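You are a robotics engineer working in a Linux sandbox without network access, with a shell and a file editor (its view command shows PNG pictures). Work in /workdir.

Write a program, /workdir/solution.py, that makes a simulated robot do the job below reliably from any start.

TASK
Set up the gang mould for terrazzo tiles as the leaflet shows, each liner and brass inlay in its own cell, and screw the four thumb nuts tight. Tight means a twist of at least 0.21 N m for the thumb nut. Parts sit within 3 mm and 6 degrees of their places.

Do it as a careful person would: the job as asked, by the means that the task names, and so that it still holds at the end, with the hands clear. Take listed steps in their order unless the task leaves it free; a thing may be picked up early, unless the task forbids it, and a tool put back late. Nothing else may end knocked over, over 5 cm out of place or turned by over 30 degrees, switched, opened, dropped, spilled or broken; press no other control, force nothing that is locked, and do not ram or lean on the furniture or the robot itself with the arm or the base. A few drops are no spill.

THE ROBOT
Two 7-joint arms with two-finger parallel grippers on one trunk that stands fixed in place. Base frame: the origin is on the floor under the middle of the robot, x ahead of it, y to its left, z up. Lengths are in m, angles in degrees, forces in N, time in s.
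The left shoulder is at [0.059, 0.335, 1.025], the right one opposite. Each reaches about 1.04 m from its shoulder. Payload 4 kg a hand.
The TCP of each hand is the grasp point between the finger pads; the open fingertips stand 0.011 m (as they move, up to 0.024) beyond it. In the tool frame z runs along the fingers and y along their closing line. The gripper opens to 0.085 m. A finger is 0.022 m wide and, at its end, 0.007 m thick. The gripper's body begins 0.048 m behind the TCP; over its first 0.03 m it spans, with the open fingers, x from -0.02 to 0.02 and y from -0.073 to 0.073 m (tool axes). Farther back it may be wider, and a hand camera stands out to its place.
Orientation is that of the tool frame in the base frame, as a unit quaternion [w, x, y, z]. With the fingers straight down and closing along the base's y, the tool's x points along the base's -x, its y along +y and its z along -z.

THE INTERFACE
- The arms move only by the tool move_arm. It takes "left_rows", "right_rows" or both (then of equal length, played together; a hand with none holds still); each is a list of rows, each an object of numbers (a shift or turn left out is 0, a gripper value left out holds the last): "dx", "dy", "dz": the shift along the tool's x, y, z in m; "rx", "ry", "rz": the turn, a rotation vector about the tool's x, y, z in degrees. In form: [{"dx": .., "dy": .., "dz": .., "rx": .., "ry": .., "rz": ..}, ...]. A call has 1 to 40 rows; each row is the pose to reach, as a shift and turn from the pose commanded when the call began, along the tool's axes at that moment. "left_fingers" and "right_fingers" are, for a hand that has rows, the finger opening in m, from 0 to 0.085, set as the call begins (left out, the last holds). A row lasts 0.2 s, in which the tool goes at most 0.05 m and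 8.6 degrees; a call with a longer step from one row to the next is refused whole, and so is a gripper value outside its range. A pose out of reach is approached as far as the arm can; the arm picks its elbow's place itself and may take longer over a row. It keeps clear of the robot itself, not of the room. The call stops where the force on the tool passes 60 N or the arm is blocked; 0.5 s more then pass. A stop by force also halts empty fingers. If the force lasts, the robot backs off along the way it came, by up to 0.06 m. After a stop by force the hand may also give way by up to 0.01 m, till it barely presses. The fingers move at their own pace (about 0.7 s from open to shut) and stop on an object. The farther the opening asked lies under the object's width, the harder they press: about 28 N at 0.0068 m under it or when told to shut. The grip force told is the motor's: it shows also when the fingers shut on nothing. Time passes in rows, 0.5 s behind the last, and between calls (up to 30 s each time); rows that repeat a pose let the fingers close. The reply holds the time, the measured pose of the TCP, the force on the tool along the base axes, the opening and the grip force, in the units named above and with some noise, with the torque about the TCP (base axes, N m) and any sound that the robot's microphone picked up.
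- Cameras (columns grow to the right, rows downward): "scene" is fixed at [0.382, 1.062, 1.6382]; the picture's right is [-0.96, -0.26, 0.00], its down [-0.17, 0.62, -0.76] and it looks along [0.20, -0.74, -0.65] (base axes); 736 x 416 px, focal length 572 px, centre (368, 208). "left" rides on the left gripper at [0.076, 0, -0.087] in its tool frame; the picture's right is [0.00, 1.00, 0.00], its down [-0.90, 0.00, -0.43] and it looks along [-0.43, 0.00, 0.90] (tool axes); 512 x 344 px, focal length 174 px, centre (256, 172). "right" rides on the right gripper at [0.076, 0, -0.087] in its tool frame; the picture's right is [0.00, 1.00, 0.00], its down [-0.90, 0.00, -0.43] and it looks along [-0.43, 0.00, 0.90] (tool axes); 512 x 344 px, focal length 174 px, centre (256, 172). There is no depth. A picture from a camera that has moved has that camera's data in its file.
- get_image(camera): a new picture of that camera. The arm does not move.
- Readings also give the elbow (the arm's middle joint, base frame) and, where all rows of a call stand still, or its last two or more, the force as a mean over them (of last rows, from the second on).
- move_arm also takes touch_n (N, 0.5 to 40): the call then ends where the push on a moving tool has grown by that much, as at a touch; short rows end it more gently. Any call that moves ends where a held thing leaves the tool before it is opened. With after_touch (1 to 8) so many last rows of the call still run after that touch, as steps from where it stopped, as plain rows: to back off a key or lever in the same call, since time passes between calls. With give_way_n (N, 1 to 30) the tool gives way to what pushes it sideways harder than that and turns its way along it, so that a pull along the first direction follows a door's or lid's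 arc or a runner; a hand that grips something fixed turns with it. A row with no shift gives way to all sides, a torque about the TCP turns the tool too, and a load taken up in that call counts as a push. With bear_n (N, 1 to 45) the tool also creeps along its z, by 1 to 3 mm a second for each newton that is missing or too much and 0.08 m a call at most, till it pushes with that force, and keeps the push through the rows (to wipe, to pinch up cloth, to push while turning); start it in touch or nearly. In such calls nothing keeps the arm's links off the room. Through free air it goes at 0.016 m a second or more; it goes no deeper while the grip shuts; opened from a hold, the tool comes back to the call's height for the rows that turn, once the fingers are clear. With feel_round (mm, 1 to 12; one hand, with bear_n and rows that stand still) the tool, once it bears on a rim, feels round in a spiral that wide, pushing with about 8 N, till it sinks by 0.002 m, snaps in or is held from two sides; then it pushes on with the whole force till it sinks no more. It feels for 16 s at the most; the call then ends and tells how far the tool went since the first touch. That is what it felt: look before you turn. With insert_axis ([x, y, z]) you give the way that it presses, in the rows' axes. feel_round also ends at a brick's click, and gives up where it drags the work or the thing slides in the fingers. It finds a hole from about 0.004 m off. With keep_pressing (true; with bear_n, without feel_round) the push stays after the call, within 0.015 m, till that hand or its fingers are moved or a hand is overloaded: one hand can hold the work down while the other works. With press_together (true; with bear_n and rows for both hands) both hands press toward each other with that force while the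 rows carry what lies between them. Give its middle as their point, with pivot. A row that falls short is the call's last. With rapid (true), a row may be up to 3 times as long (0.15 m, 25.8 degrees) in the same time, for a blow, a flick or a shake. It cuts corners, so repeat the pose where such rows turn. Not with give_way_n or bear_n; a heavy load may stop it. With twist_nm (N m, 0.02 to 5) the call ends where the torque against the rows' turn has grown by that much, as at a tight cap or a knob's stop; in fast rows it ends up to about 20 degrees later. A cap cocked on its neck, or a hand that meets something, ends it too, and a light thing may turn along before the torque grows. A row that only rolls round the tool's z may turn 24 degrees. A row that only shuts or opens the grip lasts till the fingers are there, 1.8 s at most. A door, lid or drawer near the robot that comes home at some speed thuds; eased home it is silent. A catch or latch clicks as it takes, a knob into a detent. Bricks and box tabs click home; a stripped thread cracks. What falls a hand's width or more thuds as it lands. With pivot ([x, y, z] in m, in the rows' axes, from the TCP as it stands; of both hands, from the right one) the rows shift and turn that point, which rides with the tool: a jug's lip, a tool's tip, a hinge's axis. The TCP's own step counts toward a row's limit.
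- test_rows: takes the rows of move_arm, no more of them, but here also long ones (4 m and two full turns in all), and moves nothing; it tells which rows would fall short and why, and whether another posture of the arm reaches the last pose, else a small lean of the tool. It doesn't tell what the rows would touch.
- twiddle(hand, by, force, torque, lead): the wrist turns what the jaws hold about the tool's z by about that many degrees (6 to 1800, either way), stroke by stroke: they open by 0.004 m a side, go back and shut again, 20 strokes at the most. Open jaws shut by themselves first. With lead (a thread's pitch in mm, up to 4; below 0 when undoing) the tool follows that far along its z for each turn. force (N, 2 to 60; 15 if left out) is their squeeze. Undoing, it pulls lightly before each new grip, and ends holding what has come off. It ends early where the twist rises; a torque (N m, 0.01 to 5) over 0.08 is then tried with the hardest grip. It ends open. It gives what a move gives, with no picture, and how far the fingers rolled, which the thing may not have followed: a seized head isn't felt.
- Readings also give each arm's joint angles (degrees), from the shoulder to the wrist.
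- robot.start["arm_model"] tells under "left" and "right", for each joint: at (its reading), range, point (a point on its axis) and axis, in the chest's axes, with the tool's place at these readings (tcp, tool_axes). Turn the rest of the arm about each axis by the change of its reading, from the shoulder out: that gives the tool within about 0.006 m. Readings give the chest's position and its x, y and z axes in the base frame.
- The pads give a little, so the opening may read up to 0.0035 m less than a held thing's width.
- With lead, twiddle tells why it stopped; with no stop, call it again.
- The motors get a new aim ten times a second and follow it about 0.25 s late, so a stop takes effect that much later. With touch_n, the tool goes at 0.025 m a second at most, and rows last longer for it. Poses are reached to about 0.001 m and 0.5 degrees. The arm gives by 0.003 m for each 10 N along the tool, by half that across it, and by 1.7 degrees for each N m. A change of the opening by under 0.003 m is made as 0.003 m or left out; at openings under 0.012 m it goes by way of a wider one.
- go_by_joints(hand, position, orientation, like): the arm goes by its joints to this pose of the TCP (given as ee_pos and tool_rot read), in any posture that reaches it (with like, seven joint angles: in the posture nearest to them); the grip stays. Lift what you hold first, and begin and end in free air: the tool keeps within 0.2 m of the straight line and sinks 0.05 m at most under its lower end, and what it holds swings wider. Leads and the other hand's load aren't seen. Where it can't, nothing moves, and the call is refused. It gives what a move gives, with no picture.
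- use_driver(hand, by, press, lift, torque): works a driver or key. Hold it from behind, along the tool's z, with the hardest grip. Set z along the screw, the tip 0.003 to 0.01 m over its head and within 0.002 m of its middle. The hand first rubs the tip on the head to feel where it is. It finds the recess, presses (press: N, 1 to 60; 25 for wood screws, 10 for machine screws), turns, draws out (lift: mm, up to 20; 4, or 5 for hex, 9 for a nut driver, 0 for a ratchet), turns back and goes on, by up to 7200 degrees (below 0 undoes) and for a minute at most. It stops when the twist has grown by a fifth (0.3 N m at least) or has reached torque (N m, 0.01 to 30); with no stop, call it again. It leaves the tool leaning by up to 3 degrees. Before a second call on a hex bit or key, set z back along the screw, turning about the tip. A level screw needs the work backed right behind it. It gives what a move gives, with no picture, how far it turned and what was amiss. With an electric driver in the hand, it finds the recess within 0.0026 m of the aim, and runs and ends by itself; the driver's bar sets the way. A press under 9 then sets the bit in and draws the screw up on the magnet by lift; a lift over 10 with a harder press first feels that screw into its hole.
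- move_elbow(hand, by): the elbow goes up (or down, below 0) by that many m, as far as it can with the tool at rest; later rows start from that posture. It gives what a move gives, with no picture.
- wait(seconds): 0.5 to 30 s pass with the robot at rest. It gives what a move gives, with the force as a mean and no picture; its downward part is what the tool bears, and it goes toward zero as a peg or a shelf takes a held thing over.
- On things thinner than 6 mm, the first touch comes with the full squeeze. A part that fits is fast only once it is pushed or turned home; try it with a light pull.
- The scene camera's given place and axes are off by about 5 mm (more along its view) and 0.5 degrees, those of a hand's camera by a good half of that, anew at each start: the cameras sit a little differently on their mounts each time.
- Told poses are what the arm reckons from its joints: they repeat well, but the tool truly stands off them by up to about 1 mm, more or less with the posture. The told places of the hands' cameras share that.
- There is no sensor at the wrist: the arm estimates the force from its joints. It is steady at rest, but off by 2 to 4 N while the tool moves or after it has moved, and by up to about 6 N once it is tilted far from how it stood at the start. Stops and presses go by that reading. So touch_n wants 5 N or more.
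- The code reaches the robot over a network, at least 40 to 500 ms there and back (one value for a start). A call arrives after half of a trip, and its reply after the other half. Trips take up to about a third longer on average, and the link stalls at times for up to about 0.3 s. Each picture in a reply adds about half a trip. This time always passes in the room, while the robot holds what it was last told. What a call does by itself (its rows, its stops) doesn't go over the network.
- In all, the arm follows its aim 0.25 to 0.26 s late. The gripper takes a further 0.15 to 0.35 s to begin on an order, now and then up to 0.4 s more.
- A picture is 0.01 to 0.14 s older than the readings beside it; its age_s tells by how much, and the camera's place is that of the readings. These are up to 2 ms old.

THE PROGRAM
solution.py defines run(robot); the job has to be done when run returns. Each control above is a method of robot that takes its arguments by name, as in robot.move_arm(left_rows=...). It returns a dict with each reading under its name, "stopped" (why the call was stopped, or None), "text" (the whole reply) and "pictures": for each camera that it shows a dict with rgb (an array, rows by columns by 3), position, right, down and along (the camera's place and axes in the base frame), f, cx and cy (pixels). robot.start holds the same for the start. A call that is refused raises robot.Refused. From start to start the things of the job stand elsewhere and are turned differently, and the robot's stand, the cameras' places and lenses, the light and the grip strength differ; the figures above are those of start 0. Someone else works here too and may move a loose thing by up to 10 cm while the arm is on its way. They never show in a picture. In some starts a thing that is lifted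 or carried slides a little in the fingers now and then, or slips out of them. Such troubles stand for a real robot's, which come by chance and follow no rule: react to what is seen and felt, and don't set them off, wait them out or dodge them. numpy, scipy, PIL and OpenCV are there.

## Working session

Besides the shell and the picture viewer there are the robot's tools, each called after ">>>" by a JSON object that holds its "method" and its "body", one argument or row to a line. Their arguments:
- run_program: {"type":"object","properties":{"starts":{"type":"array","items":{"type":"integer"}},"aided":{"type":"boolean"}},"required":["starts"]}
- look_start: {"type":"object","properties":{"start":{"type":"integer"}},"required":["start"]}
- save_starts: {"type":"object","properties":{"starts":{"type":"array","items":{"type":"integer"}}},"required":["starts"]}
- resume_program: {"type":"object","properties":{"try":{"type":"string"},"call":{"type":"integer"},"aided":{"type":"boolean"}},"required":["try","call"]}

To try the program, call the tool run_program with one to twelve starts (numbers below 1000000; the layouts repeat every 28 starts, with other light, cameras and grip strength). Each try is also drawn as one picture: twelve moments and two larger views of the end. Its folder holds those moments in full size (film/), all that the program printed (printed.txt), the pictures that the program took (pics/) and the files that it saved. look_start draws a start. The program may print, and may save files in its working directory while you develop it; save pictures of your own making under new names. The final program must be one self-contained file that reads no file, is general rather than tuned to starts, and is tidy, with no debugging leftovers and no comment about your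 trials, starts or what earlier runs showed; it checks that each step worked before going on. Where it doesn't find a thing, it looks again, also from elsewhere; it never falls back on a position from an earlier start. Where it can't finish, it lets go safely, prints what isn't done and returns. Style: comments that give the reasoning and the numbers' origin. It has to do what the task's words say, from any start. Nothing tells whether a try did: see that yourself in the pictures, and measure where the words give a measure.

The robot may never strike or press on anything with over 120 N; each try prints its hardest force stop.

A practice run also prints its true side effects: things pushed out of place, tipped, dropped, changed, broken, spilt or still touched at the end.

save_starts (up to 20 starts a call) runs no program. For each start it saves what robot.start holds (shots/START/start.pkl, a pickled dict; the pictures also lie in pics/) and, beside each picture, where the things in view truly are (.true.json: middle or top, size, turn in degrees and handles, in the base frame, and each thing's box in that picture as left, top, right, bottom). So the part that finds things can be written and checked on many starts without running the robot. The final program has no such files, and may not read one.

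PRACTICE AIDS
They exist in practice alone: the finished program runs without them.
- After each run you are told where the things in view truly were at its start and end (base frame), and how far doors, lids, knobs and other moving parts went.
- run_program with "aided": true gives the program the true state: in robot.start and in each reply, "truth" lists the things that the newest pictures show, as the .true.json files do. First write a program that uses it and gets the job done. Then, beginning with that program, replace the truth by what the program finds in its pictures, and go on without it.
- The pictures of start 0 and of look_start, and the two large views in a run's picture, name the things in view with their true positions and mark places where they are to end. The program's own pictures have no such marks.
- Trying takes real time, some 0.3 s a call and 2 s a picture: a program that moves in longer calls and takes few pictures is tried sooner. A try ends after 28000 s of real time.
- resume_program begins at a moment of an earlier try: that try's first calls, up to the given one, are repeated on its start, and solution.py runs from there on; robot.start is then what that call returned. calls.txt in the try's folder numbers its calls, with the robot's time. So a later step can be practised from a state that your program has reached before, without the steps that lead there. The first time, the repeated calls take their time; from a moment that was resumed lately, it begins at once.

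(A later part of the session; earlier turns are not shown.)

```bash
cd /workdir && ls && wc -l src/*.py && cat src/10_geometry.py src/20_models.py src/25_kinds.py
```

```text
brief.sh
dev
ed.py
found.pkl
found_0.pkl
found_1.pkl
found_11.pkl
found_13.pkl
found_14.pkl
found_19.pkl
found_2.pkl
found_22.pkl
found_24.pkl
found_3.pkl
found_7.pkl
found_8.pkl
geo.py
h1.pkl
h2.pkl
held.pkl
m0.pkl
m0l.pkl
mk.sh
mont.py
o1.txt
o2.txt
off.py
pad.pkl
pics
rp.sh
runs
shots
solution.py
src
start0
t1.py
t10.py
t11.py
t12.py
t13.py
t14.py
t15.py
t16.py
t17.py
t18.py
t19.py
t2.py
t20.py
t21.py
t22.py
t23.py
t24.py
t25.py
t26.py
t27.py
t28.py
t29.py
t3.py
t30.py
t31.py
t32.py
t33.py
t34.py
t35.py
t36.py
t4.py
t40.py
t41.py
t42.py
t43.py
t44.py
t45.py
t46.py
t47.py
t48.py
t49.py
t5.py
t50.py
t51.py
t52.py
t53.py
t54.py
t55.py
t56.py
t57.py
t58.py
t59.py
t6.py
t60.py
t61.py
t62.py
t63.py
t7.py
t8.py
t9.py
tr.sh
truth.py
v
   207 src/10_geometry.py
   137 src/20_models.py
    88 src/25_kinds.py
   279 src/30_vision.py
   219 src/35_find.py
   203 src/40_arms.py
   255 src/50_plan.py
    63 src/55_seats.py
   156 src/60_bench.py
   462 src/70_job.py
  2069 total
import functools
import itertools

import cv2
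import numpy as np
from scipy.spatial import ConvexHull
from scipy.spatial.transform import Rotation

MM = 0.001
DEG = np.pi / 180
X, Y, Z = np.eye(3)


# ---------------------------------------------------------------------------
# Poses (4 x 4 matrices)
# ---------------------------------------------------------------------------

def shift(x=0.0, y=0.0, z=0.0):
    pose = np.eye(4)
    pose[:3, 3] = x, y, z
    return pose


def turn(axis, degrees):
    pose = np.eye(4)
    pose[:3, :3] = Rotation.from_rotvec(np.asarray(axis, float) * degrees * DEG).as_matrix()
    return pose


def flat(x, y, z, yaw):
    return shift(x, y, z) @ turn(Z, yaw)


def inv(pose):
    out = np.eye(4)
    out[:3, :3] = pose[:3, :3].T
    out[:3, 3] = -pose[:3, :3].T @ pose[:3, 3]
    return out


def apply(pose, points):
    return np.asarray(points, float) @ pose[:3, :3].T + pose[:3, 3]


def from_step(step):
    """The pose for a step: a shift in m and a rotation vector in radians."""
    pose = shift(*step[:3])
    pose[:3, :3] = Rotation.from_rotvec(step[3:]).as_matrix()
    return pose


def to_step(pose):
    return np.r_[pose[:3, 3], Rotation.from_matrix(pose[:3, :3]).as_rotvec()]


def apart(a, b):
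    """Distance in m and angle in degrees between two poses."""
    step = to_step(inv(a) @ b)
    return np.linalg.norm(step[:3]), np.linalg.norm(step[3:]) / DEG


def yaw_of(pose):
    return np.arctan2(pose[1, 0] - pose[0, 1], pose[0, 0] + pose[1, 1]) / DEG


def tilt_of(pose):
    return np.arccos(np.clip(pose[2, 2], -1, 1)) / DEG


def levelled(pose):
    return flat(*pose[:3, 3], yaw_of(pose))


def raised(pose, height):
    return shift(z=height) @ pose


def wrap(degrees, period=360.0):
    return (degrees + period / 2) % period - period / 2


def unit(v):
    return v / np.maximum(np.linalg.norm(v, axis=-1, keepdims=True), 1e-12)


# ---------------------------------------------------------------------------
# Shapes: convex solids (what blocks a view or a finger) and edges (what a
# picture shows)
# ---------------------------------------------------------------------------

class Solid:
    """The convex hull of some points. One may look through it along its `bore`, another solid."""

    def __init__(self, corners, bore=None):
        self.corners, self.bore = np.asarray(corners, float), bore
        planes = ConvexHull(self.corners).equations
        planes = planes[np.unique(planes.round(6) + 0.0, axis=0, return_index=True)[1]]
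        self.normals, self.offsets = planes[:, :3], planes[:, 3]
        self.middle = (self.corners.min(0) + self.corners.max(0)) / 2
        self.radius = np.linalg.norm(self.corners - self.middle, axis=1).max()

    def moved(self, pose):
        return Solid(apply(pose, self.corners), self.bore and self.bore.moved(pose))

    def gap(self, points):
        """How far the points are outside (below zero: inside)."""
        return (points @ self.normals.T + self.offsets).max(-1)

    def span(self, eye, points, grow):
        """Where sight lines enter and leave the solid, as shares of the way from the eye to the points."""
        start = self.normals @ eye + self.offsets - grow
        slope = (points - eye) @ self.normals.T
        at = -start / np.where(np.abs(slope) < 1e-12, 1e-12, slope)
        return np.where(slope < 0, at, 0.0).max(1), np.where(slope >= 0, at, 1.0).min(1).clip(max=1.0)

    def hides(self, eye, points):
        """Which points the solid hides from the eye. It is shrunk a little, so as not to hide its own edges."""
        enters, leaves = self.span(eye, points, -0.25 * MM)
        first, last = self.bore.span(eye, points, 0.25 * MM) if self.bore else (1.0, 0.0)
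        return (enters < leaves) & ((enters < first) | (leaves > last))


def wire(solid, spacing):
    """Points along a solid's edges and diagonals."""
    ends = solid.corners[ConvexHull(solid.corners).simplices]
    shares = np.linspace(0, 1, int(2 * solid.radius / spacing) + 2)[:, None, None, None]
    points = (ends * shares + np.roll(ends, 1, 1) * (1 - shares)).reshape(-1, 3)
    points = np.r_[solid.corners, points]
    return points[np.unique((points / spacing).round(), axis=0, return_index=True)[1]]


def rectangle(length, width, x=0.0, y=0.0):
    return np.array([(-1, -1), (1, -1), (1, 1), (-1, 1)]) * (length / 2, width / 2) + (x, y)


def polygon(radius, corners=24, x=0.0, y=0.0, first=0.0):
    a = first * DEG + np.arange(corners) * 2 * np.pi / corners
    return radius * np.c_[np.cos(a), np.sin(a)] + (x, y)


def prism(outline, low, high):
    return [(x, y, z) for x, y in outline for z in (low, high)]


class Shape:
    """A part's model. It is described in mm and kept in m."""

    SPACING = 1.5  # mm between edge samples: about two pixels from close by

    def __init__(self):
        self.solids, self.middles, self.radii = [], np.zeros((0, 3)), np.zeros(0)
        # per sample: point, direction, the normals of the two faces that meet
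        # there, the length that it stands for, and 1 if it shows only as a contour
        self.samples = np.zeros((0, 14))
        self.vague = []   # the solids that show edges which the model leaves out

    def edge(self, a, b, face_a, face_b, contour=False):
        a, b = np.asarray(a, float), np.asarray(b, float)
        length = np.linalg.norm(b - a)
        count = max(1, int(round(length / self.SPACING)))
        points = a + np.outer((np.arange(count) + 0.5) / count, b - a)
        rest = np.r_[unit(b - a), face_a, face_b, length / count * MM, contour]
        self.samples = np.r_[self.samples, np.c_[points * MM, np.tile(rest, (count, 1))]]

    def rim(self, outline, z, face=Z, inward=False):
        """The edge where walls along an anticlockwise outline meet a level face."""
        for a, b in zip(outline, np.roll(outline, -1, 0)):
            wall = unit(np.array([b[1] - a[1], a[0] - b[0], 0.0]))
            self.edge((*a, z), (*b, z), face, -wall if inward else wall)
        return self

    def walls(self, outline, low, high, smooth=False):
        """The upright edges of a prism; those of a round one show only as its contour."""
        sides = np.roll(outline, -1, 0) - outline
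        normals = unit(np.c_[sides[:, 1], -sides[:, 0], np.zeros(len(sides))])
        for i, corner in enumerate(outline):
            self.edge((*corner, low), (*corner, high), normals[i - 1], normals[i], smooth)
        return self

    def add(self, solid):
        self.solids.append(solid)
        self.middles, self.radii = np.r_[self.middles, [solid.middle]], np.r_[self.radii, solid.radius]
        return self

    def lump(self, corners):
        """A convex solid of which only the room that it takes matters."""
        return self.add(Solid(np.asarray(corners, float) * MM))

    def solid(self, outline, low, high):
        return self.lump(prism(outline, low, high))

    def block(self, outline, low, high, smooth=False):
        self.rim(outline, high).rim(outline, low, -Z).walls(outline, low, high, smooth)
        return self.solid(outline, low, high)

    def hole(self, diameter, x, y, z):
        return self.rim(polygon(diameter / 2, 16, x, y), z, inward=True)

    def join(self, other, pose):
        """Add another shape's edges and solids at a pose."""
        samples = other.samples.copy()
        samples[:, :12] = (samples[:, :12].reshape(-1, 4, 3) @ pose[:3, :3].T).reshape(-1, 12)
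        samples[:, :3] += pose[:3, 3]
        self.samples = np.r_[self.samples, samples]
        for solid in other.solids:
            self.add(solid.moved(pose))
        return self


# ---------------------------------------------------------------------------
# The hand
# ---------------------------------------------------------------------------

CAMERA = shift(0.076, 0.0, -0.087) @ turn(Y, -25.45) @ turn(Z, 90)   # in the tool frame
PAD = (22, 37.5)   # mm: width and length of a finger's pad


def tip_ahead(opening):
    """How far the fingertips stand beyond the TCP: they swing on 57.5 mm links."""
    sideways = 0.037 - (0.0854 - opening) / 2
    return 0.011 + np.sqrt(0.0575 ** 2 - sideways ** 2) - 0.044


@functools.cache
def hand_at(opening):
    """The gripper and its camera in the tool frame, at an opening in whole mm."""
    tip, half = tip_ahead(opening * MM) / MM, opening / 2
    hand = Shape().lump(prism(rectangle(40, 76), -80, -52))
    for s in (-1, 1):
        hand.lump(prism(rectangle(22, 7, 0, s * (half + 3.5)), tip - PAD[1], tip))
        back = [(x, y, tip - z) for x in (-11, 11) for y, z in ((3, 13), (7.5, 13))]
        back += [(x, y, tip - z) for x in (-14, 14) for y, z in ((3, 38), (21, 34), (32, 50), (3, 52))]
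        link = [(x, y, tip - z) for x in (-19.5, 19.5) for y, z in ((1, 44), (32, 48))]
        link += [(x, y - half, z) for x in (-19.5, 19.5)
                 for y, z in ((7, -78), (max(68, half + 32), -85))]
        for corners in (back, link):
            hand.lump([(x, s * (half + y), z) for x, y, z in corners])
    hand.in_view = list(hand.solids)
    hand.lump(prism(polygon(39, 12), -300, -82))
    return hand.lump(prism(rectangle(72, 46, 70, 0), -130, -76))


def hand_shape(opening):
    return hand_at(int(round(opening / MM)))


def pad_edges(opening):
    """The edges of the two pads that the hand's camera sees, as measured in its pictures."""
    pads, tip, half = Shape(), tip_ahead(opening) / MM, opening / 2 / MM
    for s in (-1, 1):
        for a, b in (((9.9, 2, -2.6), (9.9, 6.5, -2.6)), ((9.9, 2, -37), (9.9, 6.5, -37)),
                     ((9.9, 7.2, -2.5), (9.9, 7.2, -35.5)), ((9.9, 1.8, -3.5), (9.9, 1.8, -34.5)),
                     ((7, 0.7, 1.05), (-9, 0.7, 1.05)), ((-12.4, 0.7, -4.5), (-12.4, 0.7, -33.5))):
            pads.edge(*[(x, s * (half + y), tip + z) for x, y, z in (a, b)], X, X)
    return pads.samples


# ---------------------------------------------------------------------------
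# The parts. Sizes (mm) are measured in close pictures; every part's frame lies
# in the middle of its foot, with z up.
# ---------------------------------------------------------------------------

PLATE, SIDE, STRAP, LINER, BOSS, INLAY, NUT = 11, 28, 8, 9, 15, 19, 14   # heights
STUD_TOP, PIN_TOP = 55, 36.5
TOP = PLATE + SIDE + STRAP   # where the nuts bear
STUDS = [(x, y) for y in (-50, 50) for x in (-87, 87)]
PITCH = 58              # from cell to cell
PIN_Y, BOSS_Y = 24, -8
BAR = (256, 30.2)       # outline of the sides and the straps
HOLE = 8.5              # diameter of all holes
HUB = 4                 # a nut's teeth begin this far above its foot
CELLS = {"red": -1.5, "blue": -0.5, "green": 0.5, "yellow": 1.5}   # leaflet, pins away
FORMS = {"red": "round", "blue": "square", "yellow": "hexagon"}
BOSSES = {"red": 28.1, "blue": 24.6, "yellow": 26.7}   # widths across the flats


def form(name, width, y=0.0):
    """The outline of a boss or an inlay, by its width across the flats."""
    corners, first = {"round": (24, 0), "square": (4, 45), "hexagon": (6, 30)}[name]
    return polygon(width / 2 / np.cos(np.pi / corners), corners, 0, y, first)


def base_shape():
    shape = Shape().block(rectangle(279.4, 149.4), 0, PLATE)
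    for x, y in STUDS:
        shape.block(polygon(3.7, 12, x, y), PLATE, STUD_TOP, smooth=True)
    for cell in CELLS.values():
        shape.block(polygon(4, 12, cell * PITCH, PIN_Y), PLATE, PIN_TOP, smooth=True)
    return shape


def side_shape():
    """The slots face +y."""
    corners, face, floor = rectangle(*BAR), BAR[1] / 2, 9.5
    slots = [(slot * PITCH + x, y) for slot in (2, 1, 0, -1, -2)
             for x, y in ((4.3, face), (4.3, floor), (-4.3, floor), (-4.3, face))]
    outline = np.r_[corners[:3], slots, corners[3:]]
    shape = Shape().rim(outline, SIDE).rim(outline, 0, -Z).walls(outline, 0, SIDE)
    shape.solid(rectangle(BAR[0], face + floor, 0, (floor - face) / 2), 0, SIDE)
    for low, high in ((-128, -120.3), (-111.7, -62.3), (-53.7, -4.3)):
        for s in (-1, 1):
            shape.solid(rectangle(high - low, BAR[1], s * (low + high) / 2), 0, SIDE)
    for x, _ in STUDS[:2]:
        shape.hole(HOLE, x, 0, SIDE)
    return shape


def strap_shape():
    shape = Shape().block(rectangle(*BAR), 0, STRAP)
    for x, _ in STUDS[:2]:
        shape.hole(HOLE, x, 0, STRAP)
    return shape


def liner_shape(colour):
    shape = Shape().block(rectangle(48.2, 68.2), 0, LINER).hole(HOLE, 0, PIN_Y, LINER)
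    if colour in FORMS:
        return shape.block(form(FORMS[colour], BOSSES[colour], BOSS_Y), LINER, BOSS, colour == "red")
    # Green has rounded ribs instead, whose edges seem to shift with the light.
    shape.vague = shape.solid(rectangle(44, 44, 0, -9), LINER, 11).solids[-1:]
    return shape


def inlay_shape(name):
    """A tube. Inside, its wall fades into the shadow at its foot, which so seems a little wider."""
    outer = {"round": 34, "square": 30, "hexagon": 32.4}[name]
    shape = Shape().block(form(name, outer), 0, INLAY, name == "round")
    shape.solids[0].bore = Shape().solid(form(name, outer - 4), 0, INLAY).solids[0]
    return shape.rim(form(name, outer - 5), INLAY, inward=True).rim(form(name, outer - 4), 0, inward=True)


def divider_shape():
    shape = Shape().block(rectangle(78.8, 7.7), 0, 27).block(rectangle(32.5, 7.7), 27, 41)
    x, _, z = shape.samples[:, :3].T / MM
    shape.samples = shape.samples[(abs(x) > 16.3) | (abs(z - 27) > 0.1)]   # tab and body are flush
    return shape


def nut_shape():
    """A star of twelve teeth on a low hub."""
    teeth, gaps = polygon(15.4, 12), polygon(13.1, 12, first=15)
    star = np.stack([teeth, gaps], 1).reshape(-1, 2)
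    shape = Shape().rim(star, NUT).rim(star, HUB, -Z).hole(HOLE, 0, 0, NUT)
    return shape.solid(polygon(13.5, 12), HUB, NUT).solid(polygon(7, 8), 0, HUB)


class Kind:
    """A sort of part: its model, colour and count, and the turn that leaves it looking the same."""

    def __init__(self, name, shape, colour, count, period):
        self.name, self.shape, self.colour, self.count, self.period = name, shape, colour, count, period
        self.corners = np.concatenate([solid.corners for solid in shape.solids])
        # Points scattered through the body: each must show the part's colour.
        scatter = np.random.default_rng(0).uniform(self.corners.min(0), self.corners.max(0), (900, 3))
        inside = np.min([solid.gap(scatter) for solid in shape.solids], 0) < -1.0 * MM
        self.body = scatter[inside][:40]
        self.size = np.ptp(self.corners, axis=0)
        self.middle = self.size * (0, 0, 0.5)
        self.skin = np.concatenate([wire(solid, self.size.max() / 14) for solid in shape.solids])
        self.rivals = [self]   # the kinds that only a close look tells from this one


BASE = Kind("base", base_shape(), "grey", 1, 360)
SIDES = Kind("slotted side", side_shape(), "white", 2, 360)
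STRAPS = Kind("strap", strap_shape(), "grey", 2, 180)
DIVIDERS = Kind("divider", divider_shape(), "grey", 5, 180)
NUTS = Kind("thumb nut", nut_shape(), "dark", 4, 30)
LINERS = {colour: Kind(colour + " liner", liner_shape(colour), colour, 1, 360) for colour in CELLS}
INLAYS = {colour: Kind(name + " inlay", inlay_shape(name), "brass", 1,
                       {"round": 0, "square": 90, "hexagon": 60}[name])
          for colour, name in FORMS.items()}
for inlay in INLAYS.values():
    inlay.rivals = list(INLAYS.values())

# The boards on which the parts are laid out (taken to reach into the bench, so that a depth
# in them counts from their top). The rack has two battens; each divider stands in a cradle.
TRAY = Kind("board", Shape().solid(rectangle(280, 240), -20, 9), "wood", 1, 180)
LINER_TRAY = Kind("liner board", Shape().solid(rectangle(100, 310), -20, 9), "wood", 1, 180)
RACK = Kind("rack", Shape().solid(rectangle(280, 240), -20, 9).solid(rectangle(11, 228, -52), 9, 17)
            .solid(rectangle(11, 228, 52), 9, 17), "wood", 1, 180)
CRADLE = Kind("cradle", Shape().solid(rectangle(60, 4, 0, 6.5), 0, 8).solid(rectangle(60, 4, 0, -6.5), 0, 8),
              "wood", 5, 180)

TABLE, FRONT = 0.740, 0.502          # the bench's top and its near edge
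BOARD = TABLE + 9 * MM               # the top of the boards


class Thing:
    def __init__(self, kind, pose):
        self.kind, self.pose = kind, pose

    @property
    def middle(self):
        return apply(self.pose, self.kind.middle)


class Room:
    """Everything that a hand could run into."""

    # Behind the parts stand the leaflet, which leans back, and a cloth: hands keep out.
    BACK = Shape().lump([(x + lean, y, z) for x in (915, 1400) for y in (-900, 900)
                         for lean, z in ((0, 785), (100, 1100))])

    def __init__(self, things):
        placed = [(thing.kind.shape, thing.pose) for thing in things] + [(self.BACK, np.eye(4))]
        self.planes, boxes = [], []
        for shape, pose in placed:
            for solid in shape.solids:
                self.planes.append(np.c_[solid.normals, solid.offsets] @ inv(pose))
                corners = apply(pose, solid.corners)
                boxes.append((corners.min(0) - 0.01, corners.max(0) + 0.01))
        self.lows, self.highs = np.swapaxes(boxes, 0, 1)

    def gaps(self, points):
        """How far each point is from the nearest thing, up to 10 mm."""
        shape, points = points.shape[:-1], points.reshape(-1, 3)
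        gaps = np.minimum(points[:, 2] - TABLE, 0.01)
        for i in np.flatnonzero(((self.lows < points.max(0)) & (self.highs > points.min(0))).all(1)):
            near = np.flatnonzero(((points > self.lows[i]) & (points < self.highs[i])).all(1))
            planes = self.planes[i]
            gaps[near] = np.minimum(gaps[near], (points[near] @ planes[:, :3].T + planes[:, 3]).max(1))
        return gaps.reshape(shape)

    def bears(self, kind, pose):
        """Whether a part can rest in this pose: sunk into nothing, and borne on all sides."""
        points = apply(pose, kind.skin)
        gaps = self.gaps(points)
        feet = (points[gaps < 3 * MM, :2] / MM).astype(np.float32)
        if gaps.min() < -4 * MM or not len(feet):
            return False
        middle = apply(pose, kind.middle)[:2] / MM
        return cv2.pointPolygonTest(cv2.convexHull(feet), middle.tolist(), True) > -4
```

```bash
cd /workdir && cat src/30_vision.py src/35_find.py
```

```text
# ---------------------------------------------------------------------------
# Pictures, and fitting a model's edges to them
# ---------------------------------------------------------------------------

# Colours are told apart relative to the bench's wood, which takes out the light and
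# the camera's cast. Each is a box in (red over blue, green over both, brightness),
# all as logarithms; brass is the wall's colour or the dark inside of an inlay.
COLOURS = {
    "wood": [((-0.2, -0.12, -1.2), (0.4, 0.12, 0.5))],
    "white": [((-0.6, -0.2, 0.18), (-0.16, 0.15, 9))],
    "grey": [((-0.7, -0.2, -1.7), (-0.17, 0.15, 0.15))],
    "dark": [((-0.7, -0.3, -9), (-0.15, 0.2, -0.42)), ((-0.7, -0.3, -9), (0.15, 0.2, -1.2))],
    "blue": [((-9, -0.3, -9), (-0.72, 0.2, 9))],
    "green": [((-9, 0.2, -9), (0.15, 9, 9))],
    "red": [((0.25, -9, -9), (9, -0.3, 9))],
    "yellow": [((0.2, 0.13, -0.6), (9, 9, 9))],
    "brass": [((0.42, -0.2, -9), (9, 9, -0.3)), ((-9, -9, -9), (9, 9, -1.9))],
}


class View:
    """One picture of a hand camera, with what is needed to measure in it."""

    def __init__(self, picture, lens, opening):
        self.rgb = np.ascontiguousarray(picture["rgb"], np.uint8)
        self.focal = picture["f"]
        self.centre = np.array([picture["cx"], picture["cy"]]) - 0.5  # pixel middles
        axes = np.column_stack([picture["right"], picture["down"], picture["along"]])
        self.told = shift(*picture["position"])
        self.told[:3, :3] = Rotation.from_matrix(axes).as_matrix()
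        self.tool = self.told @ inv(CAMERA)   # finer than the rounded quaternion
        self.lens, self.opening = lens, opening
        smooth = cv2.GaussianBlur(self.rgb.astype(np.float32), (0, 0), 0.6)
        self.slopes = np.concatenate([cv2.Sobel(smooth, cv2.CV_32F, i, 1 - i, scale=1 / 8)
                                      for i in (1, 0)], 2).astype(np.float16)
        self.size = np.array(self.rgb.shape[1::-1])

    def free(self):
        """The pixels that the hand leaves free; its model is coarse, so it is grown by three."""
        hand = self.outline(hand_shape(self.opening).in_view, self.tool)
        return cv2.dilate(hand, np.ones((7, 7))) == 0

    @property
    def camera(self):
        return self.told @ self.lens.mount

    @property
    def eye(self):
        return self.camera[:3, 3]

    def project(self, points):
        local = apply(inv(self.camera), points)
        return self.focal * local[..., :2] / np.maximum(local[..., 2:], 1e-3) + self.centre

    def on_level(self, pixels, z):
        """Where the sight lines through these pixels meet the height z."""
        flat_rays = (np.asarray(pixels, float) - self.centre) / self.focal
        rays = np.concatenate([flat_rays, np.ones_like(flat_rays[..., :1])], -1)
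        rays = rays @ self.camera[:3, :3].T
        return self.eye + rays * ((z - self.eye[2]) / np.minimum(rays[..., 2:], -1e-3))

    def pick(self, image, pixels, *layer):
        """The image's values at the nearest pixels; zero at and beyond its border."""
        column, row = np.moveaxis(pixels.round().astype(int), -1, 0)
        width, height = self.size
        inside = (column > 2) & (row > 2) & (column < width - 3) & (row < height - 3)
        return image[(*layer, row * inside, column * inside)] * inside

    def outline(self, solids, pose):
        """A mask of the pixels that these solids cover."""
        mask = np.zeros(self.rgb.shape[:2], np.uint8)
        for solid in solids:
            corners = np.clip(self.project(apply(pose, solid.corners)), -5000, 5000)
            cv2.fillConvexPoly(mask, cv2.convexHull(corners.round().astype(np.int32)), 1)
        return mask

    def tones(self):
        red, green, blue = cv2.split(np.log(cv2.GaussianBlur(self.rgb, (0, 0), 0.7) + np.float32(8)))
        return cv2.merge([red - blue, green - (red + blue) / 2, (red + green + blue) / 3])

    def masks(self):
        tones = self.tones() - self.lens.wood
        return {name: sum(cv2.inRange(tones, *box) // 255 for box in boxes) > 0
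                for name, boxes in COLOURS.items()}

    def crests(self):
        """For eight directions: how clear an edge runs through each pixel, from 0 to 255."""
        slopes, layers = self.slopes.astype(np.float32), []
        grid = np.stack(np.meshgrid(*map(np.arange, self.size)), -1).astype(np.float32)
        normals = polygon(1, 16)[:8].astype(np.float32)
        steep = [np.linalg.norm(slopes[..., :3] * x + slopes[..., 3:] * y, axis=-1) for x, y in normals]
        for i, across in enumerate(steep):
            ahead, behind = (cv2.remap(across, grid + s * normals[i], None, cv2.INTER_LINEAR)
                             for s in (1, -1))
            peak = (across >= np.maximum(ahead, behind)) & (across > 1.5 * steep[i - 4])
            layers.append(peak * (across > Matches.FAINT) * across / (across + Matches.CLEAR))
        return (np.array(layers) * 255).astype(np.uint8)

    def ridges(self):
        """The crests, widened by a pixel on each side for a coarse search."""
        return np.array([cv2.add(cv2.dilate(layer, np.ones((3, 3))) // 2, cv2.blur(layer, (3, 3)))
                         for layer in self.crests])

    def ridge_at(self, pixels, normals):
        """How clearly edges with these normals show at the pixels, from 0 to 1."""
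        layer = np.round(np.arctan2(normals[:, 1], normals[:, 0]) / np.pi * 8).astype(int) % 8
        return self.pick(self.ridges, pixels, layer) / 255

    def hidden(self, points, things):
        """Which points lie off the picture, behind the hand or behind (shape, pose) things."""
        hidden, camera = ~self.pick(self.free, self.project(points)), self.eye
        for shape, pose in things:
            back = inv(pose)
            eye, local = apply(back, camera), apply(back, points)
            rays, ways = unit(local - eye), shape.middles - eye
            near = (ways ** 2).sum(1) - (rays @ ways.T) ** 2 < shape.radii ** 2
            for i in np.flatnonzero(near.any(0)):
                some = near[:, i] & ~hidden
                hidden[some] = shape.solids[i].hides(eye, local[some])
        return hidden

    def edges_of(self, shape, pose, others=()):
        """The samples of a shape's edges that this picture should show."""
        samples = shape.samples
        sight = unit(apply(inv(pose), self.eye) - samples[:, :3])
        a, b = (samples[:, 6:9] * sight).sum(1), (samples[:, 9:12] * sight).sum(1)
        samples = samples[np.where(samples[:, 13] > 0, a * b < 0, np.maximum(a, b) > 0.03)]
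        return samples[~self.hidden(apply(pose, samples[:, :3]), [(shape, pose), *others])]

    def lay(self, samples, pose):
        """Pixel, normal and length in pixels of edge samples."""
        pixels = self.project(apply(pose, samples[:, :3]))
        ahead = self.project(apply(pose, samples[:, :3] + samples[:, 3:6] * samples[:, 12:13]))
        along = ahead - pixels
        return pixels, unit(along)[:, ::-1] * (1, -1), np.linalg.norm(along, axis=1)

    def contrast(self, pixels, normals):
        """The change of colour per pixel across an edge, and that along it."""
        low = np.clip(pixels.min((0, 1)).astype(int) - 2, 0, self.size - 4)
        high = np.maximum(pixels.max((0, 1)).astype(int) + 4, low + 4)
        slopes = self.slopes[low[1]:high[1], low[0]:high[0]].astype(np.float32)
        where = (pixels - low).astype(np.float32)
        dx, dy = (cv2.remap(slopes[..., i:i + 3], where, None, cv2.INTER_CUBIC) for i in (0, 3))
        nx, ny = normals[..., :1], normals[..., 1:]
        across = np.linalg.norm(dx * nx + dy * ny, axis=-1)
        along = np.linalg.norm(dx * ny - dy * nx, axis=-1)
        return across, along


class Lens:
    """What is learnt about one camera: its true pose, seen from its told one, and its cast."""

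    def __init__(self):
        self.mount, self.wood = np.eye(4), None

    def learn_wood(self, views):
        """Bare wood is the commonest warm, fairly bright tone in pictures of the bench."""
        tones = np.concatenate([view.tones()[:170:3, 130:380:3].reshape(-1, 3) for view in views])
        warm = (tones[:, 0] > 0.12) & (tones[:, 0] < 0.8) & (np.abs(tones[:, 1]) < 0.15)
        bright = tones[:, 2] > np.percentile(tones[warm, 2], 15)
        self.wood = np.median(tones[warm & bright], 0)


class Matches:
    """The edges that a picture shows near a model's edges, up to three for each sample."""

    STEP = 0.5      # pixels between the points of a profile
    FAINT = 3.0     # grey levels per pixel: about what grain and wood figure give
    CLEAR = 10.0    # an edge of this contrast counts half

    def __init__(self, view, samples, pose, reach):
        self.view, self.samples = view, samples
        self.pixels, self.normals, length = view.lay(samples, pose)
        self.length = np.minimum(length, 3.0)
        offsets = np.arange(-reach - self.STEP, reach + 1.5 * self.STEP, self.STEP)
        normals = self.normals[:, None]
        across, along = view.contrast(self.pixels[:, None] + normals * offsets[:, None], normals)
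        before, here, after = across[:, :-2], across[:, 1:-1], across[:, 2:]
        peak = (here > before) & (here >= after) & (here > self.FAINT)
        peak &= here > 1.5 * along[:, 1:-1]
        where = offsets[1:-1] + self.STEP * 0.5 * (before - after) / np.minimum(
            before - 2 * here + after, -1e-6)
        strength = np.where(peak, here / (here + self.CLEAR), 0.0)
        best = np.argsort(-strength, axis=1)[:, :3]
        self.strength = np.take_along_axis(strength, best, 1)
        self.offset = np.take_along_axis(np.where(peak, where, 0.0), best, 1)

    def errors(self, pose, scale):
        """Points, their misses in pixels, and weights that fade out beyond the scale."""
        points = apply(pose, self.samples[:, :3])
        moved = ((self.view.project(points) - self.pixels) * self.normals).sum(1)
        miss = moved[:, None] - self.offset
        weight = self.strength * np.exp(-0.5 * (miss / scale) ** 2)
        rows, best = np.arange(len(miss)), weight.argmax(1)
        return points, miss[rows, best], weight[rows, best] * self.length

    def gradient(self, points):
        """How each miss changes as its point moves in the room."""
        local = apply(inv(self.view.camera), points)
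        depth = local[:, 2:]
        outward = (self.normals * local[:, :2]).sum(1, keepdims=True) / depth
        return (np.c_[self.normals, -outward] * self.view.focal / depth) @ self.view.camera[:3, :3].T


def lever(points, gradient, frame):
    """Change of the misses with a small step of the points in the given frame."""
    local, pull = apply(inv(frame), points), gradient @ frame[:3, :3]
    return np.c_[pull, np.cross(local, pull)]


def spread(x, y, z, rx, ry, rz):
    """Standard deviations of a pose along and about its own axes, from mm and degrees."""
    return np.array([x * MM, y * MM, z * MM, rx * DEG, ry * DEG, rz * DEG])


# Neighbouring samples of an edge err together, so a pixel of edge tells far less
# than its own scatter suggests; this weighs the picture against what is known.
PIXEL_NOISE = 1.0


class Fit:
    """A pose with the share of the model's visible edge length that the pictures confirm."""

    def __init__(self, pose, support=0.0, length=0.0):
        self.pose, self.support, self.length = pose, support, length


def fit_shape(shape, start, views, loose, others=(), reaches=(3, 2, 1.5), axes=np.eye(4), first=None):
    """Fit a pose to the pictures, within the deviations `loose` from the start along the shape's `axes`.

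    Edges are sought within `reaches` pixels, in turn, beginning from the start or a `first` guess.
    """
    pose, matches = start if first is None else first, []
    for reach in reaches:
        seen = [(view, view.edges_of(shape, pose, others)) for view in views]
        matches = [Matches(view, samples, pose, reach) for view, samples in seen if len(samples)]
        for scale in np.array([0.6, 0.45, 0.3, 0.3]) * reach:
            normal = np.diag(loose ** -2.0)
            pull = -to_step(inv(start @ axes) @ pose @ axes) / loose ** 2
            for match in matches:
                points, miss, weight = match.errors(pose, scale)
                rate = lever(points, match.gradient(points), pose @ axes)
                weight = weight / max(PIXEL_NOISE, scale) ** 2
                normal = normal + rate.T @ (rate * weight[:, None])
                pull = pull - rate.T @ (miss * weight)
            pose = pose @ axes @ from_step(np.linalg.solve(normal, pull)) @ inv(axes)
    length = sum(match.length.sum() for match in matches)
    support = sum(match.errors(pose, 0.7)[2].sum() for match in matches)
    return Fit(pose, support / max(length, 1.0), length)


def fit_mount(views):
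    """Find the camera's true place on its mount from where it sees the open finger pads."""
    lens, prior = views[0].lens, spread(1.6, 1.6, 3, 0.2, 0.2, 0.2) ** -2.0   # its usual error
    # The pads have parallel edges a few pixels apart, so all likely shifts are tried first.
    steps = np.arange(-7, 7.1, 0.7) * MM
    offsets, score = np.array(list(itertools.product(steps, steps, 1.5 * steps[::2]))), 0.0
    for view in views:
        samples = pad_edges(view.opening)
        points = apply(view.tool, samples[:, :3]) - (offsets @ view.told[:3, :3].T)[:, None]
        score += view.ridge_at(view.project(points), view.lay(samples, view.tool)[1]).mean(1)
    lens.mount = shift(*offsets[score.argmax()])
    for reach in (2, 1.5, 1.5):
        matches = [Matches(view, pad_edges(view.opening), view.tool, reach) for view in views]
        for scale in np.array([0.6, 0.45, 0.3, 0.3]) * reach:
            normal, pull = np.diag(prior), -prior * to_step(lens.mount)
            for match in matches:
                points, miss, weight = match.errors(match.view.tool, scale)
                rate = -lever(points, match.gradient(points), match.view.camera)
                weight = weight / max(PIXEL_NOISE, scale) ** 2
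                normal = normal + rate.T @ (rate * weight[:, None])
                pull = pull - rate.T @ (miss * weight)
            lens.mount = lens.mount @ from_step(np.linalg.solve(normal, pull))


# ---------------------------------------------------------------------------
# Finding parts: colour says where to try, the edges say what lies there and how
# ---------------------------------------------------------------------------

LEVELS = (TABLE, BOARD, BOARD + 8 * MM)   # the third is the rack's battens
BENCH = np.array([(0.49, -0.72), (0.95, 0.76)])   # the part of it that the hands can reach
CELL = 2 * MM                        # grid of the colour maps
FOUND = 0.14                         # least merit of a true find
HABIT = 1.15                         # how much better a new reading must fit than the old one


def level_grid(area, z):
    xs, ys = (np.arange(low, high, CELL) for low, high in area.T)
    return np.stack([*np.meshgrid(xs, ys), np.full((len(ys), len(xs)), z)], -1)


def nearness(view, points):
    """Near pictures count most: they are the sharpest and show the least sheen."""
    return ((points - view.eye) ** 2).sum(-1) ** -3


def colour_map(colour, views, area, z):
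    """For each place at height z, the share of the pictures that show this colour there."""
    points = level_grid(area, z)
    hits, total = np.zeros((2, *points.shape[:2]), np.float32)
    for view in views:
        pixels = view.project(points)
        weight = view.pick(view.free, pixels) * nearness(view, points)
        hits += weight * view.pick(view.masks[colour], pixels)
        total += weight
    return hits / np.maximum(total, 1.0), points


def footprint(kind, yaw):
    """A filter that answers 1 to a patch with the kind's outline and nothing around it."""
    half = int(np.hypot(*kind.size[:2]) / 2 / CELL) + 6
    corners = apply(turn(Z, yaw), kind.corners)[:, :2] / CELL + half
    inside = np.zeros((2 * half + 1,) * 2, np.uint8)
    cv2.fillConvexPoly(inside, cv2.convexHull(corners.round().astype(np.int32)), 1)
    ring = cv2.dilate(inside, np.ones((11, 11))) - cv2.dilate(inside, np.ones((3, 3)))
    return (inside / inside.sum() - 0.7 * ring / ring.sum()).astype(np.float32)


def guesses(kind, views, area, count, taken=()):
    """Level poses at which the kind's colour fills its outline, best first."""
    oblong = kind.size[:2].max() > 1.3 * kind.size[:2].min()
    yaws = np.arange(0, 180, max(3.0, 0.6 / kind.size[:2].max())) if oblong else [0.0]
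    top = PLATE * MM if kind is BASE else kind.size[2] * (1.0 if kind.size[0] > 0.2 else 0.7)
    levels = [TABLE] if kind is BASE else LEVELS[::2] if kind.size[0] > 0.2 else [BOARD]
    peaks = None
    for level in levels:
        seen, points = colour_map(kind.colour, views, area, level + top)
        for other, pose in taken:
            local = apply(inv(pose), points)[..., :2]
            seen[(np.abs(local) < other.size[:2] / 2 + 2 * MM).all(-1)] = 0
        for yaw in yaws:
            score = cv2.filter2D(seen, -1, footprint(kind, yaw), borderType=cv2.BORDER_CONSTANT)
            layer = np.stack([score, np.full_like(score, yaw), np.full_like(score, level)], -1)
            peaks = layer if peaks is None else np.where(layer[..., :1] > peaks[..., :1], layer, peaks)
    poses = []
    while len(poses) < count and peaks[..., 0].max() > 0.25:
        at = np.unravel_index(peaks[..., 0].argmax(), seen.shape)
        poses.append(flat(*points[at][:2], peaks[at][2], peaks[at][1]))
        local = apply(inv(poses[-1]), points)[..., :2]
        peaks[(np.abs(local) < 0.7 * kind.size[:2] + 3 * MM).all(-1), 0] = 0
    return poses


def best_views(kind, pose, views, count):
    """The pictures that show the most of a part's edges; of one hand, as the two differ a little."""
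    lengths = [view.lay(view.edges_of(kind.shape, pose), pose)[2].sum() for view in views]
    good = [views[i] for i in np.argsort(lengths)[::-1] if lengths[i] > 0.12 * max(lengths)]
    return [view for view in good if view.lens is good[0].lens][:count]


def merit(kind, fit, views, others):
    """A fit's support, lowered where the pictures show other colours or edges within its outline."""
    sums = np.array([1, 1, 1.5e5, 2e5])   # as if ten pixels of edge had been seen, for parts that are hemmed in
    for view in views:
        outline = view.outline(kind.shape.solids, fit.pose)
        free = view.free & (view.outline(kind.shape.vague, fit.pose) == 0)
        for shape, pose in others:
            if pose[2, 3] + shape.middles[:, 2].max() > fit.pose[2, 3]:
                free &= (view.outline(shape.solids, pose) == 0)
        drawn = np.zeros_like(outline)
        samples = view.edges_of(kind.shape, fit.pose, others)
        for share in np.linspace(-0.5, 0.5, 5):
            points = samples[:, :3] + share * samples[:, 3:6] * samples[:, 12:13]
            column, row = view.project(apply(fit.pose, points)).round().astype(int).clip(0, view.size - 1).T
            drawn[row, column] = 1
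        covered, near = (outline > 0) & view.free, (cv2.dilate(outline, np.ones((7, 7))) > 0) & free
        edges, explained = view.crests[:, near].max(0) ** 2.0, cv2.dilate(drawn, np.ones((3, 3)))[near]
        sums += (view.masks[kind.colour][covered].sum(), covered.sum(), edges @ explained, edges.sum())
    return fit.support * min(1.0, 0.2 + sums[0] / sums[1]) * sums[2] / sums[3]


def attitudes(kind, guess):
    """The ways in which a part may lie at a guessed place, in groups of like poses."""
    long = kind.size[0] > 0.1
    if kind.period < 180:
        yaws = np.arange(0, max(kind.period, 1), 10)
    else:
        yaws = [flip + off * (1.5 if long else 4) for flip in range(0, kind.period, 180)
                for off in range(-2, 3)]
    middle = apply(guess, kind.middle)
    turns = [turn(Z, yaw_of(guess) + yaw) for yaw in yaws]
    for level in {BASE: [TABLE], DIVIDERS: [BOARD]}.get(kind, LEVELS[::2] if long else LEVELS[:2]):
        yield [shift(*middle[:2], level) @ spin for spin in turns]
    if kind in (SIDES, STRAPS):   # a bar that lies off centre tips over one of the rack's battens
        yield [shift(*middle[:2], LEVELS[2]) @ spin @ turn(Y, lean) for lean in (-5, 5) for spin in turns]
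    # A small part may lean, with its low edge on the bench and its foot on a board's edge.
    for lean in () if kind.size[0] > 0.07 else (13,) if kind.size[0] > 0.04 else (19, 30, 42):
        poses = [shift(*middle[:2]) @ turn(axis, lean) @ shift(*-kind.middle) @ spin
                 for axis in (X, -X, Y, -Y) for spin in turns]
        yield [raised(pose, TABLE - apply(pose, kind.corners)[:, 2].min()) for pose in poses]


def lattice(first, second, reach=(9, 9)):
    """Shifts along two directions, 1.5 mm apart, up to so many mm."""
    steps = [np.arange(-far, far + 0.1, 1.5) * MM for far in reach]
    return np.array(list(itertools.product(*steps))) @ [first, second]


def sweep(kind, poses, offsets, views, others):
    """The poses, each at its best offset by the edges and the colour under the model, best first."""
    scores = []
    for pose in poses:
        edges, colour, lengths = np.zeros(len(offsets)), 0.0, 1e-6
        for view in views:
            samples = view.edges_of(kind.shape, pose, others)
            if not len(samples):
                continue
            _, normals, length = view.lay(samples, pose)
            count = 150 if kind.size[0] > 0.1 else 70
            some = np.linspace(0, len(samples) - 1, count).astype(int)
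            pixels = view.project(apply(pose, np.r_[samples[some, :3], kind.body]) + offsets[:, None])
            free = view.pick(view.free, pixels)
            ridges = view.ridge_at(pixels[:, :count], normals[some]) * free[:, :count]
            hits = view.pick(view.masks[kind.colour], pixels[:, count:]) * free[:, count:]
            edges += length.sum() * ridges.mean(1)
            colour += length.sum() * hits.sum(1) / np.maximum(free[:, count:].sum(1), 1)
            lengths += length.sum()
        scores.append(edges / lengths * (0.3 + colour / lengths))
    return [shift(*offsets[scores[i].argmax()]) @ poses[i] for i in np.argsort(-np.max(scores, 1))]


def settle(kind, start, views, others, room, height):
    """Fit a resting part from a start; `height` (mm) is the doubt about its level. Gives merit and pose."""
    level, spin = tilt_of(start) < 1, 6 if kind.period else 0.01
    loose = spread(3, 3, height, 0.05, 0.05, spin) if level else spread(3, 3, 1.5, 6, 6, spin)
    fit = fit_shape(kind.shape, start, views, loose, others)
    score, pose = merit(kind, fit, views, others), fit.pose
    if not level:   # a leaning fit has more freedom to match by chance
        score *= 0.93 if tilt_of(pose) > 0.55 * tilt_of(start) else 0.0
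    # Depth is what pictures tell worst: slide along the sight line till the lowest corner is on a level.
    pose = levelled(pose) if level else pose
    sight, low = pose[:3, 3] - views[0].eye, apply(pose, kind.corners)[:, 2].min()
    rise = min(np.r_[LEVELS, apply(start, kind.corners)[:, 2].min()] - low, key=abs)
    pose = shift(*sight * rise / sight[2]) @ pose
    return score * (0.6 if room and not room.bears(kind, pose) else 1.0), pose


def best(finds):
    return max(finds, key=lambda find: find[0])


def identify(kind, guess, views, others, room):
    """The best pose of a kind of part near a guessed one, with its merit."""
    views, finds = best_views(kind, guess, views, 3), [(0.0, guess)]
    for poses in attitudes(kind, guess) if views else ():
        finds += [settle(kind, pose, views, others, room, 1.0)
                  for pose in sweep(kind, poses, lattice(X, Y), views, others)[:2]]
    return best(finds)


def follow_up(kind, pose, view, others, room):
    """A resting part's pose in a new picture. A bar moved along itself looks much the same."""
    offsets = lattice(*levelled(pose)[:3, :2].T, (105 if kind.size[0] > 0.1 else 9, 9))
    score, near = settle(kind, pose, [view], others, room, 0.3)
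    swept = sweep(kind, [pose], offsets, [view], others)[0]
    return best([(score * HABIT, near), settle(kind, swept, [view], others, room, 0.3)])


def find_board(kind, load, views):
    """The pose of the board under these points: its rim is a step up in the wood's brightness."""
    reach = kind.size[:2] + 0.02
    points = level_grid(np.array([load.mean(0)[:2] - reach, load.mean(0)[:2] + reach]), BOARD)
    steps, total = np.zeros((2, 2, *points.shape[:2]), np.float32)
    for view in views:
        pixels, tones = view.project(points), view.tones() - view.lens.wood
        wood = view.free & (cv2.inRange(tones, *COLOURS["wood"][0]) > 0)
        bright = view.pick(tones[..., 2], pixels)
        weight = view.pick(wood, pixels) * nearness(view, points)
        for axis in (0, 1):
            both = np.minimum(np.roll(weight, 1, 1 - axis), np.roll(weight, -1, 1 - axis))
            step = np.roll(bright, -1, 1 - axis) - np.roll(bright, 1, 1 - axis)
            steps[axis] += both * np.clip(step, -0.15, 0.15)
            total[axis] += both
    steps /= np.maximum(total, 1.0)
    finds = []
    half = int(np.hypot(*kind.size[:2]) / 2 / CELL) + 2
    for yaw in np.arange(-8, 8.1, 0.7):
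        corners = apply(turn(Z, yaw), np.c_[rectangle(*kind.size[:2]), np.zeros(4)])[:, :2]
        score = 0.0
        for i, (axis, sign) in enumerate(((1, 1), (0, -1), (1, -1), (0, 1))):
            line = np.zeros((2 * half + 1,) * 2, np.uint8)
            ends = ((corners[[i, (i + 1) % 4]] / CELL + half) * 16).round().astype(int)
            cv2.line(line, *map(tuple, ends.tolist()), 255, 1, cv2.LINE_AA, 4)
            edge = cv2.filter2D(sign * steps[axis], -1, line / np.float32(line.sum()))
            score = score + np.sqrt(np.maximum(edge, 0))   # four fair edges beat one strong one
        for point in load:
            local = apply(turn(Z, -yaw), point - points)[..., :2]
            score += 0.3 / len(load) * (np.abs(local) < kind.size[:2] / 2 + 0.015).all(-1)
        score[points[..., 0] - kind.size[0] / 2 < FRONT + 0.015] = 0   # not the bench's own edge
        at = np.unravel_index(score.argmax(), score.shape)
        finds.append((score[at], flat(*points[at][:2], TABLE, yaw)))
    return best(finds)[1]
```

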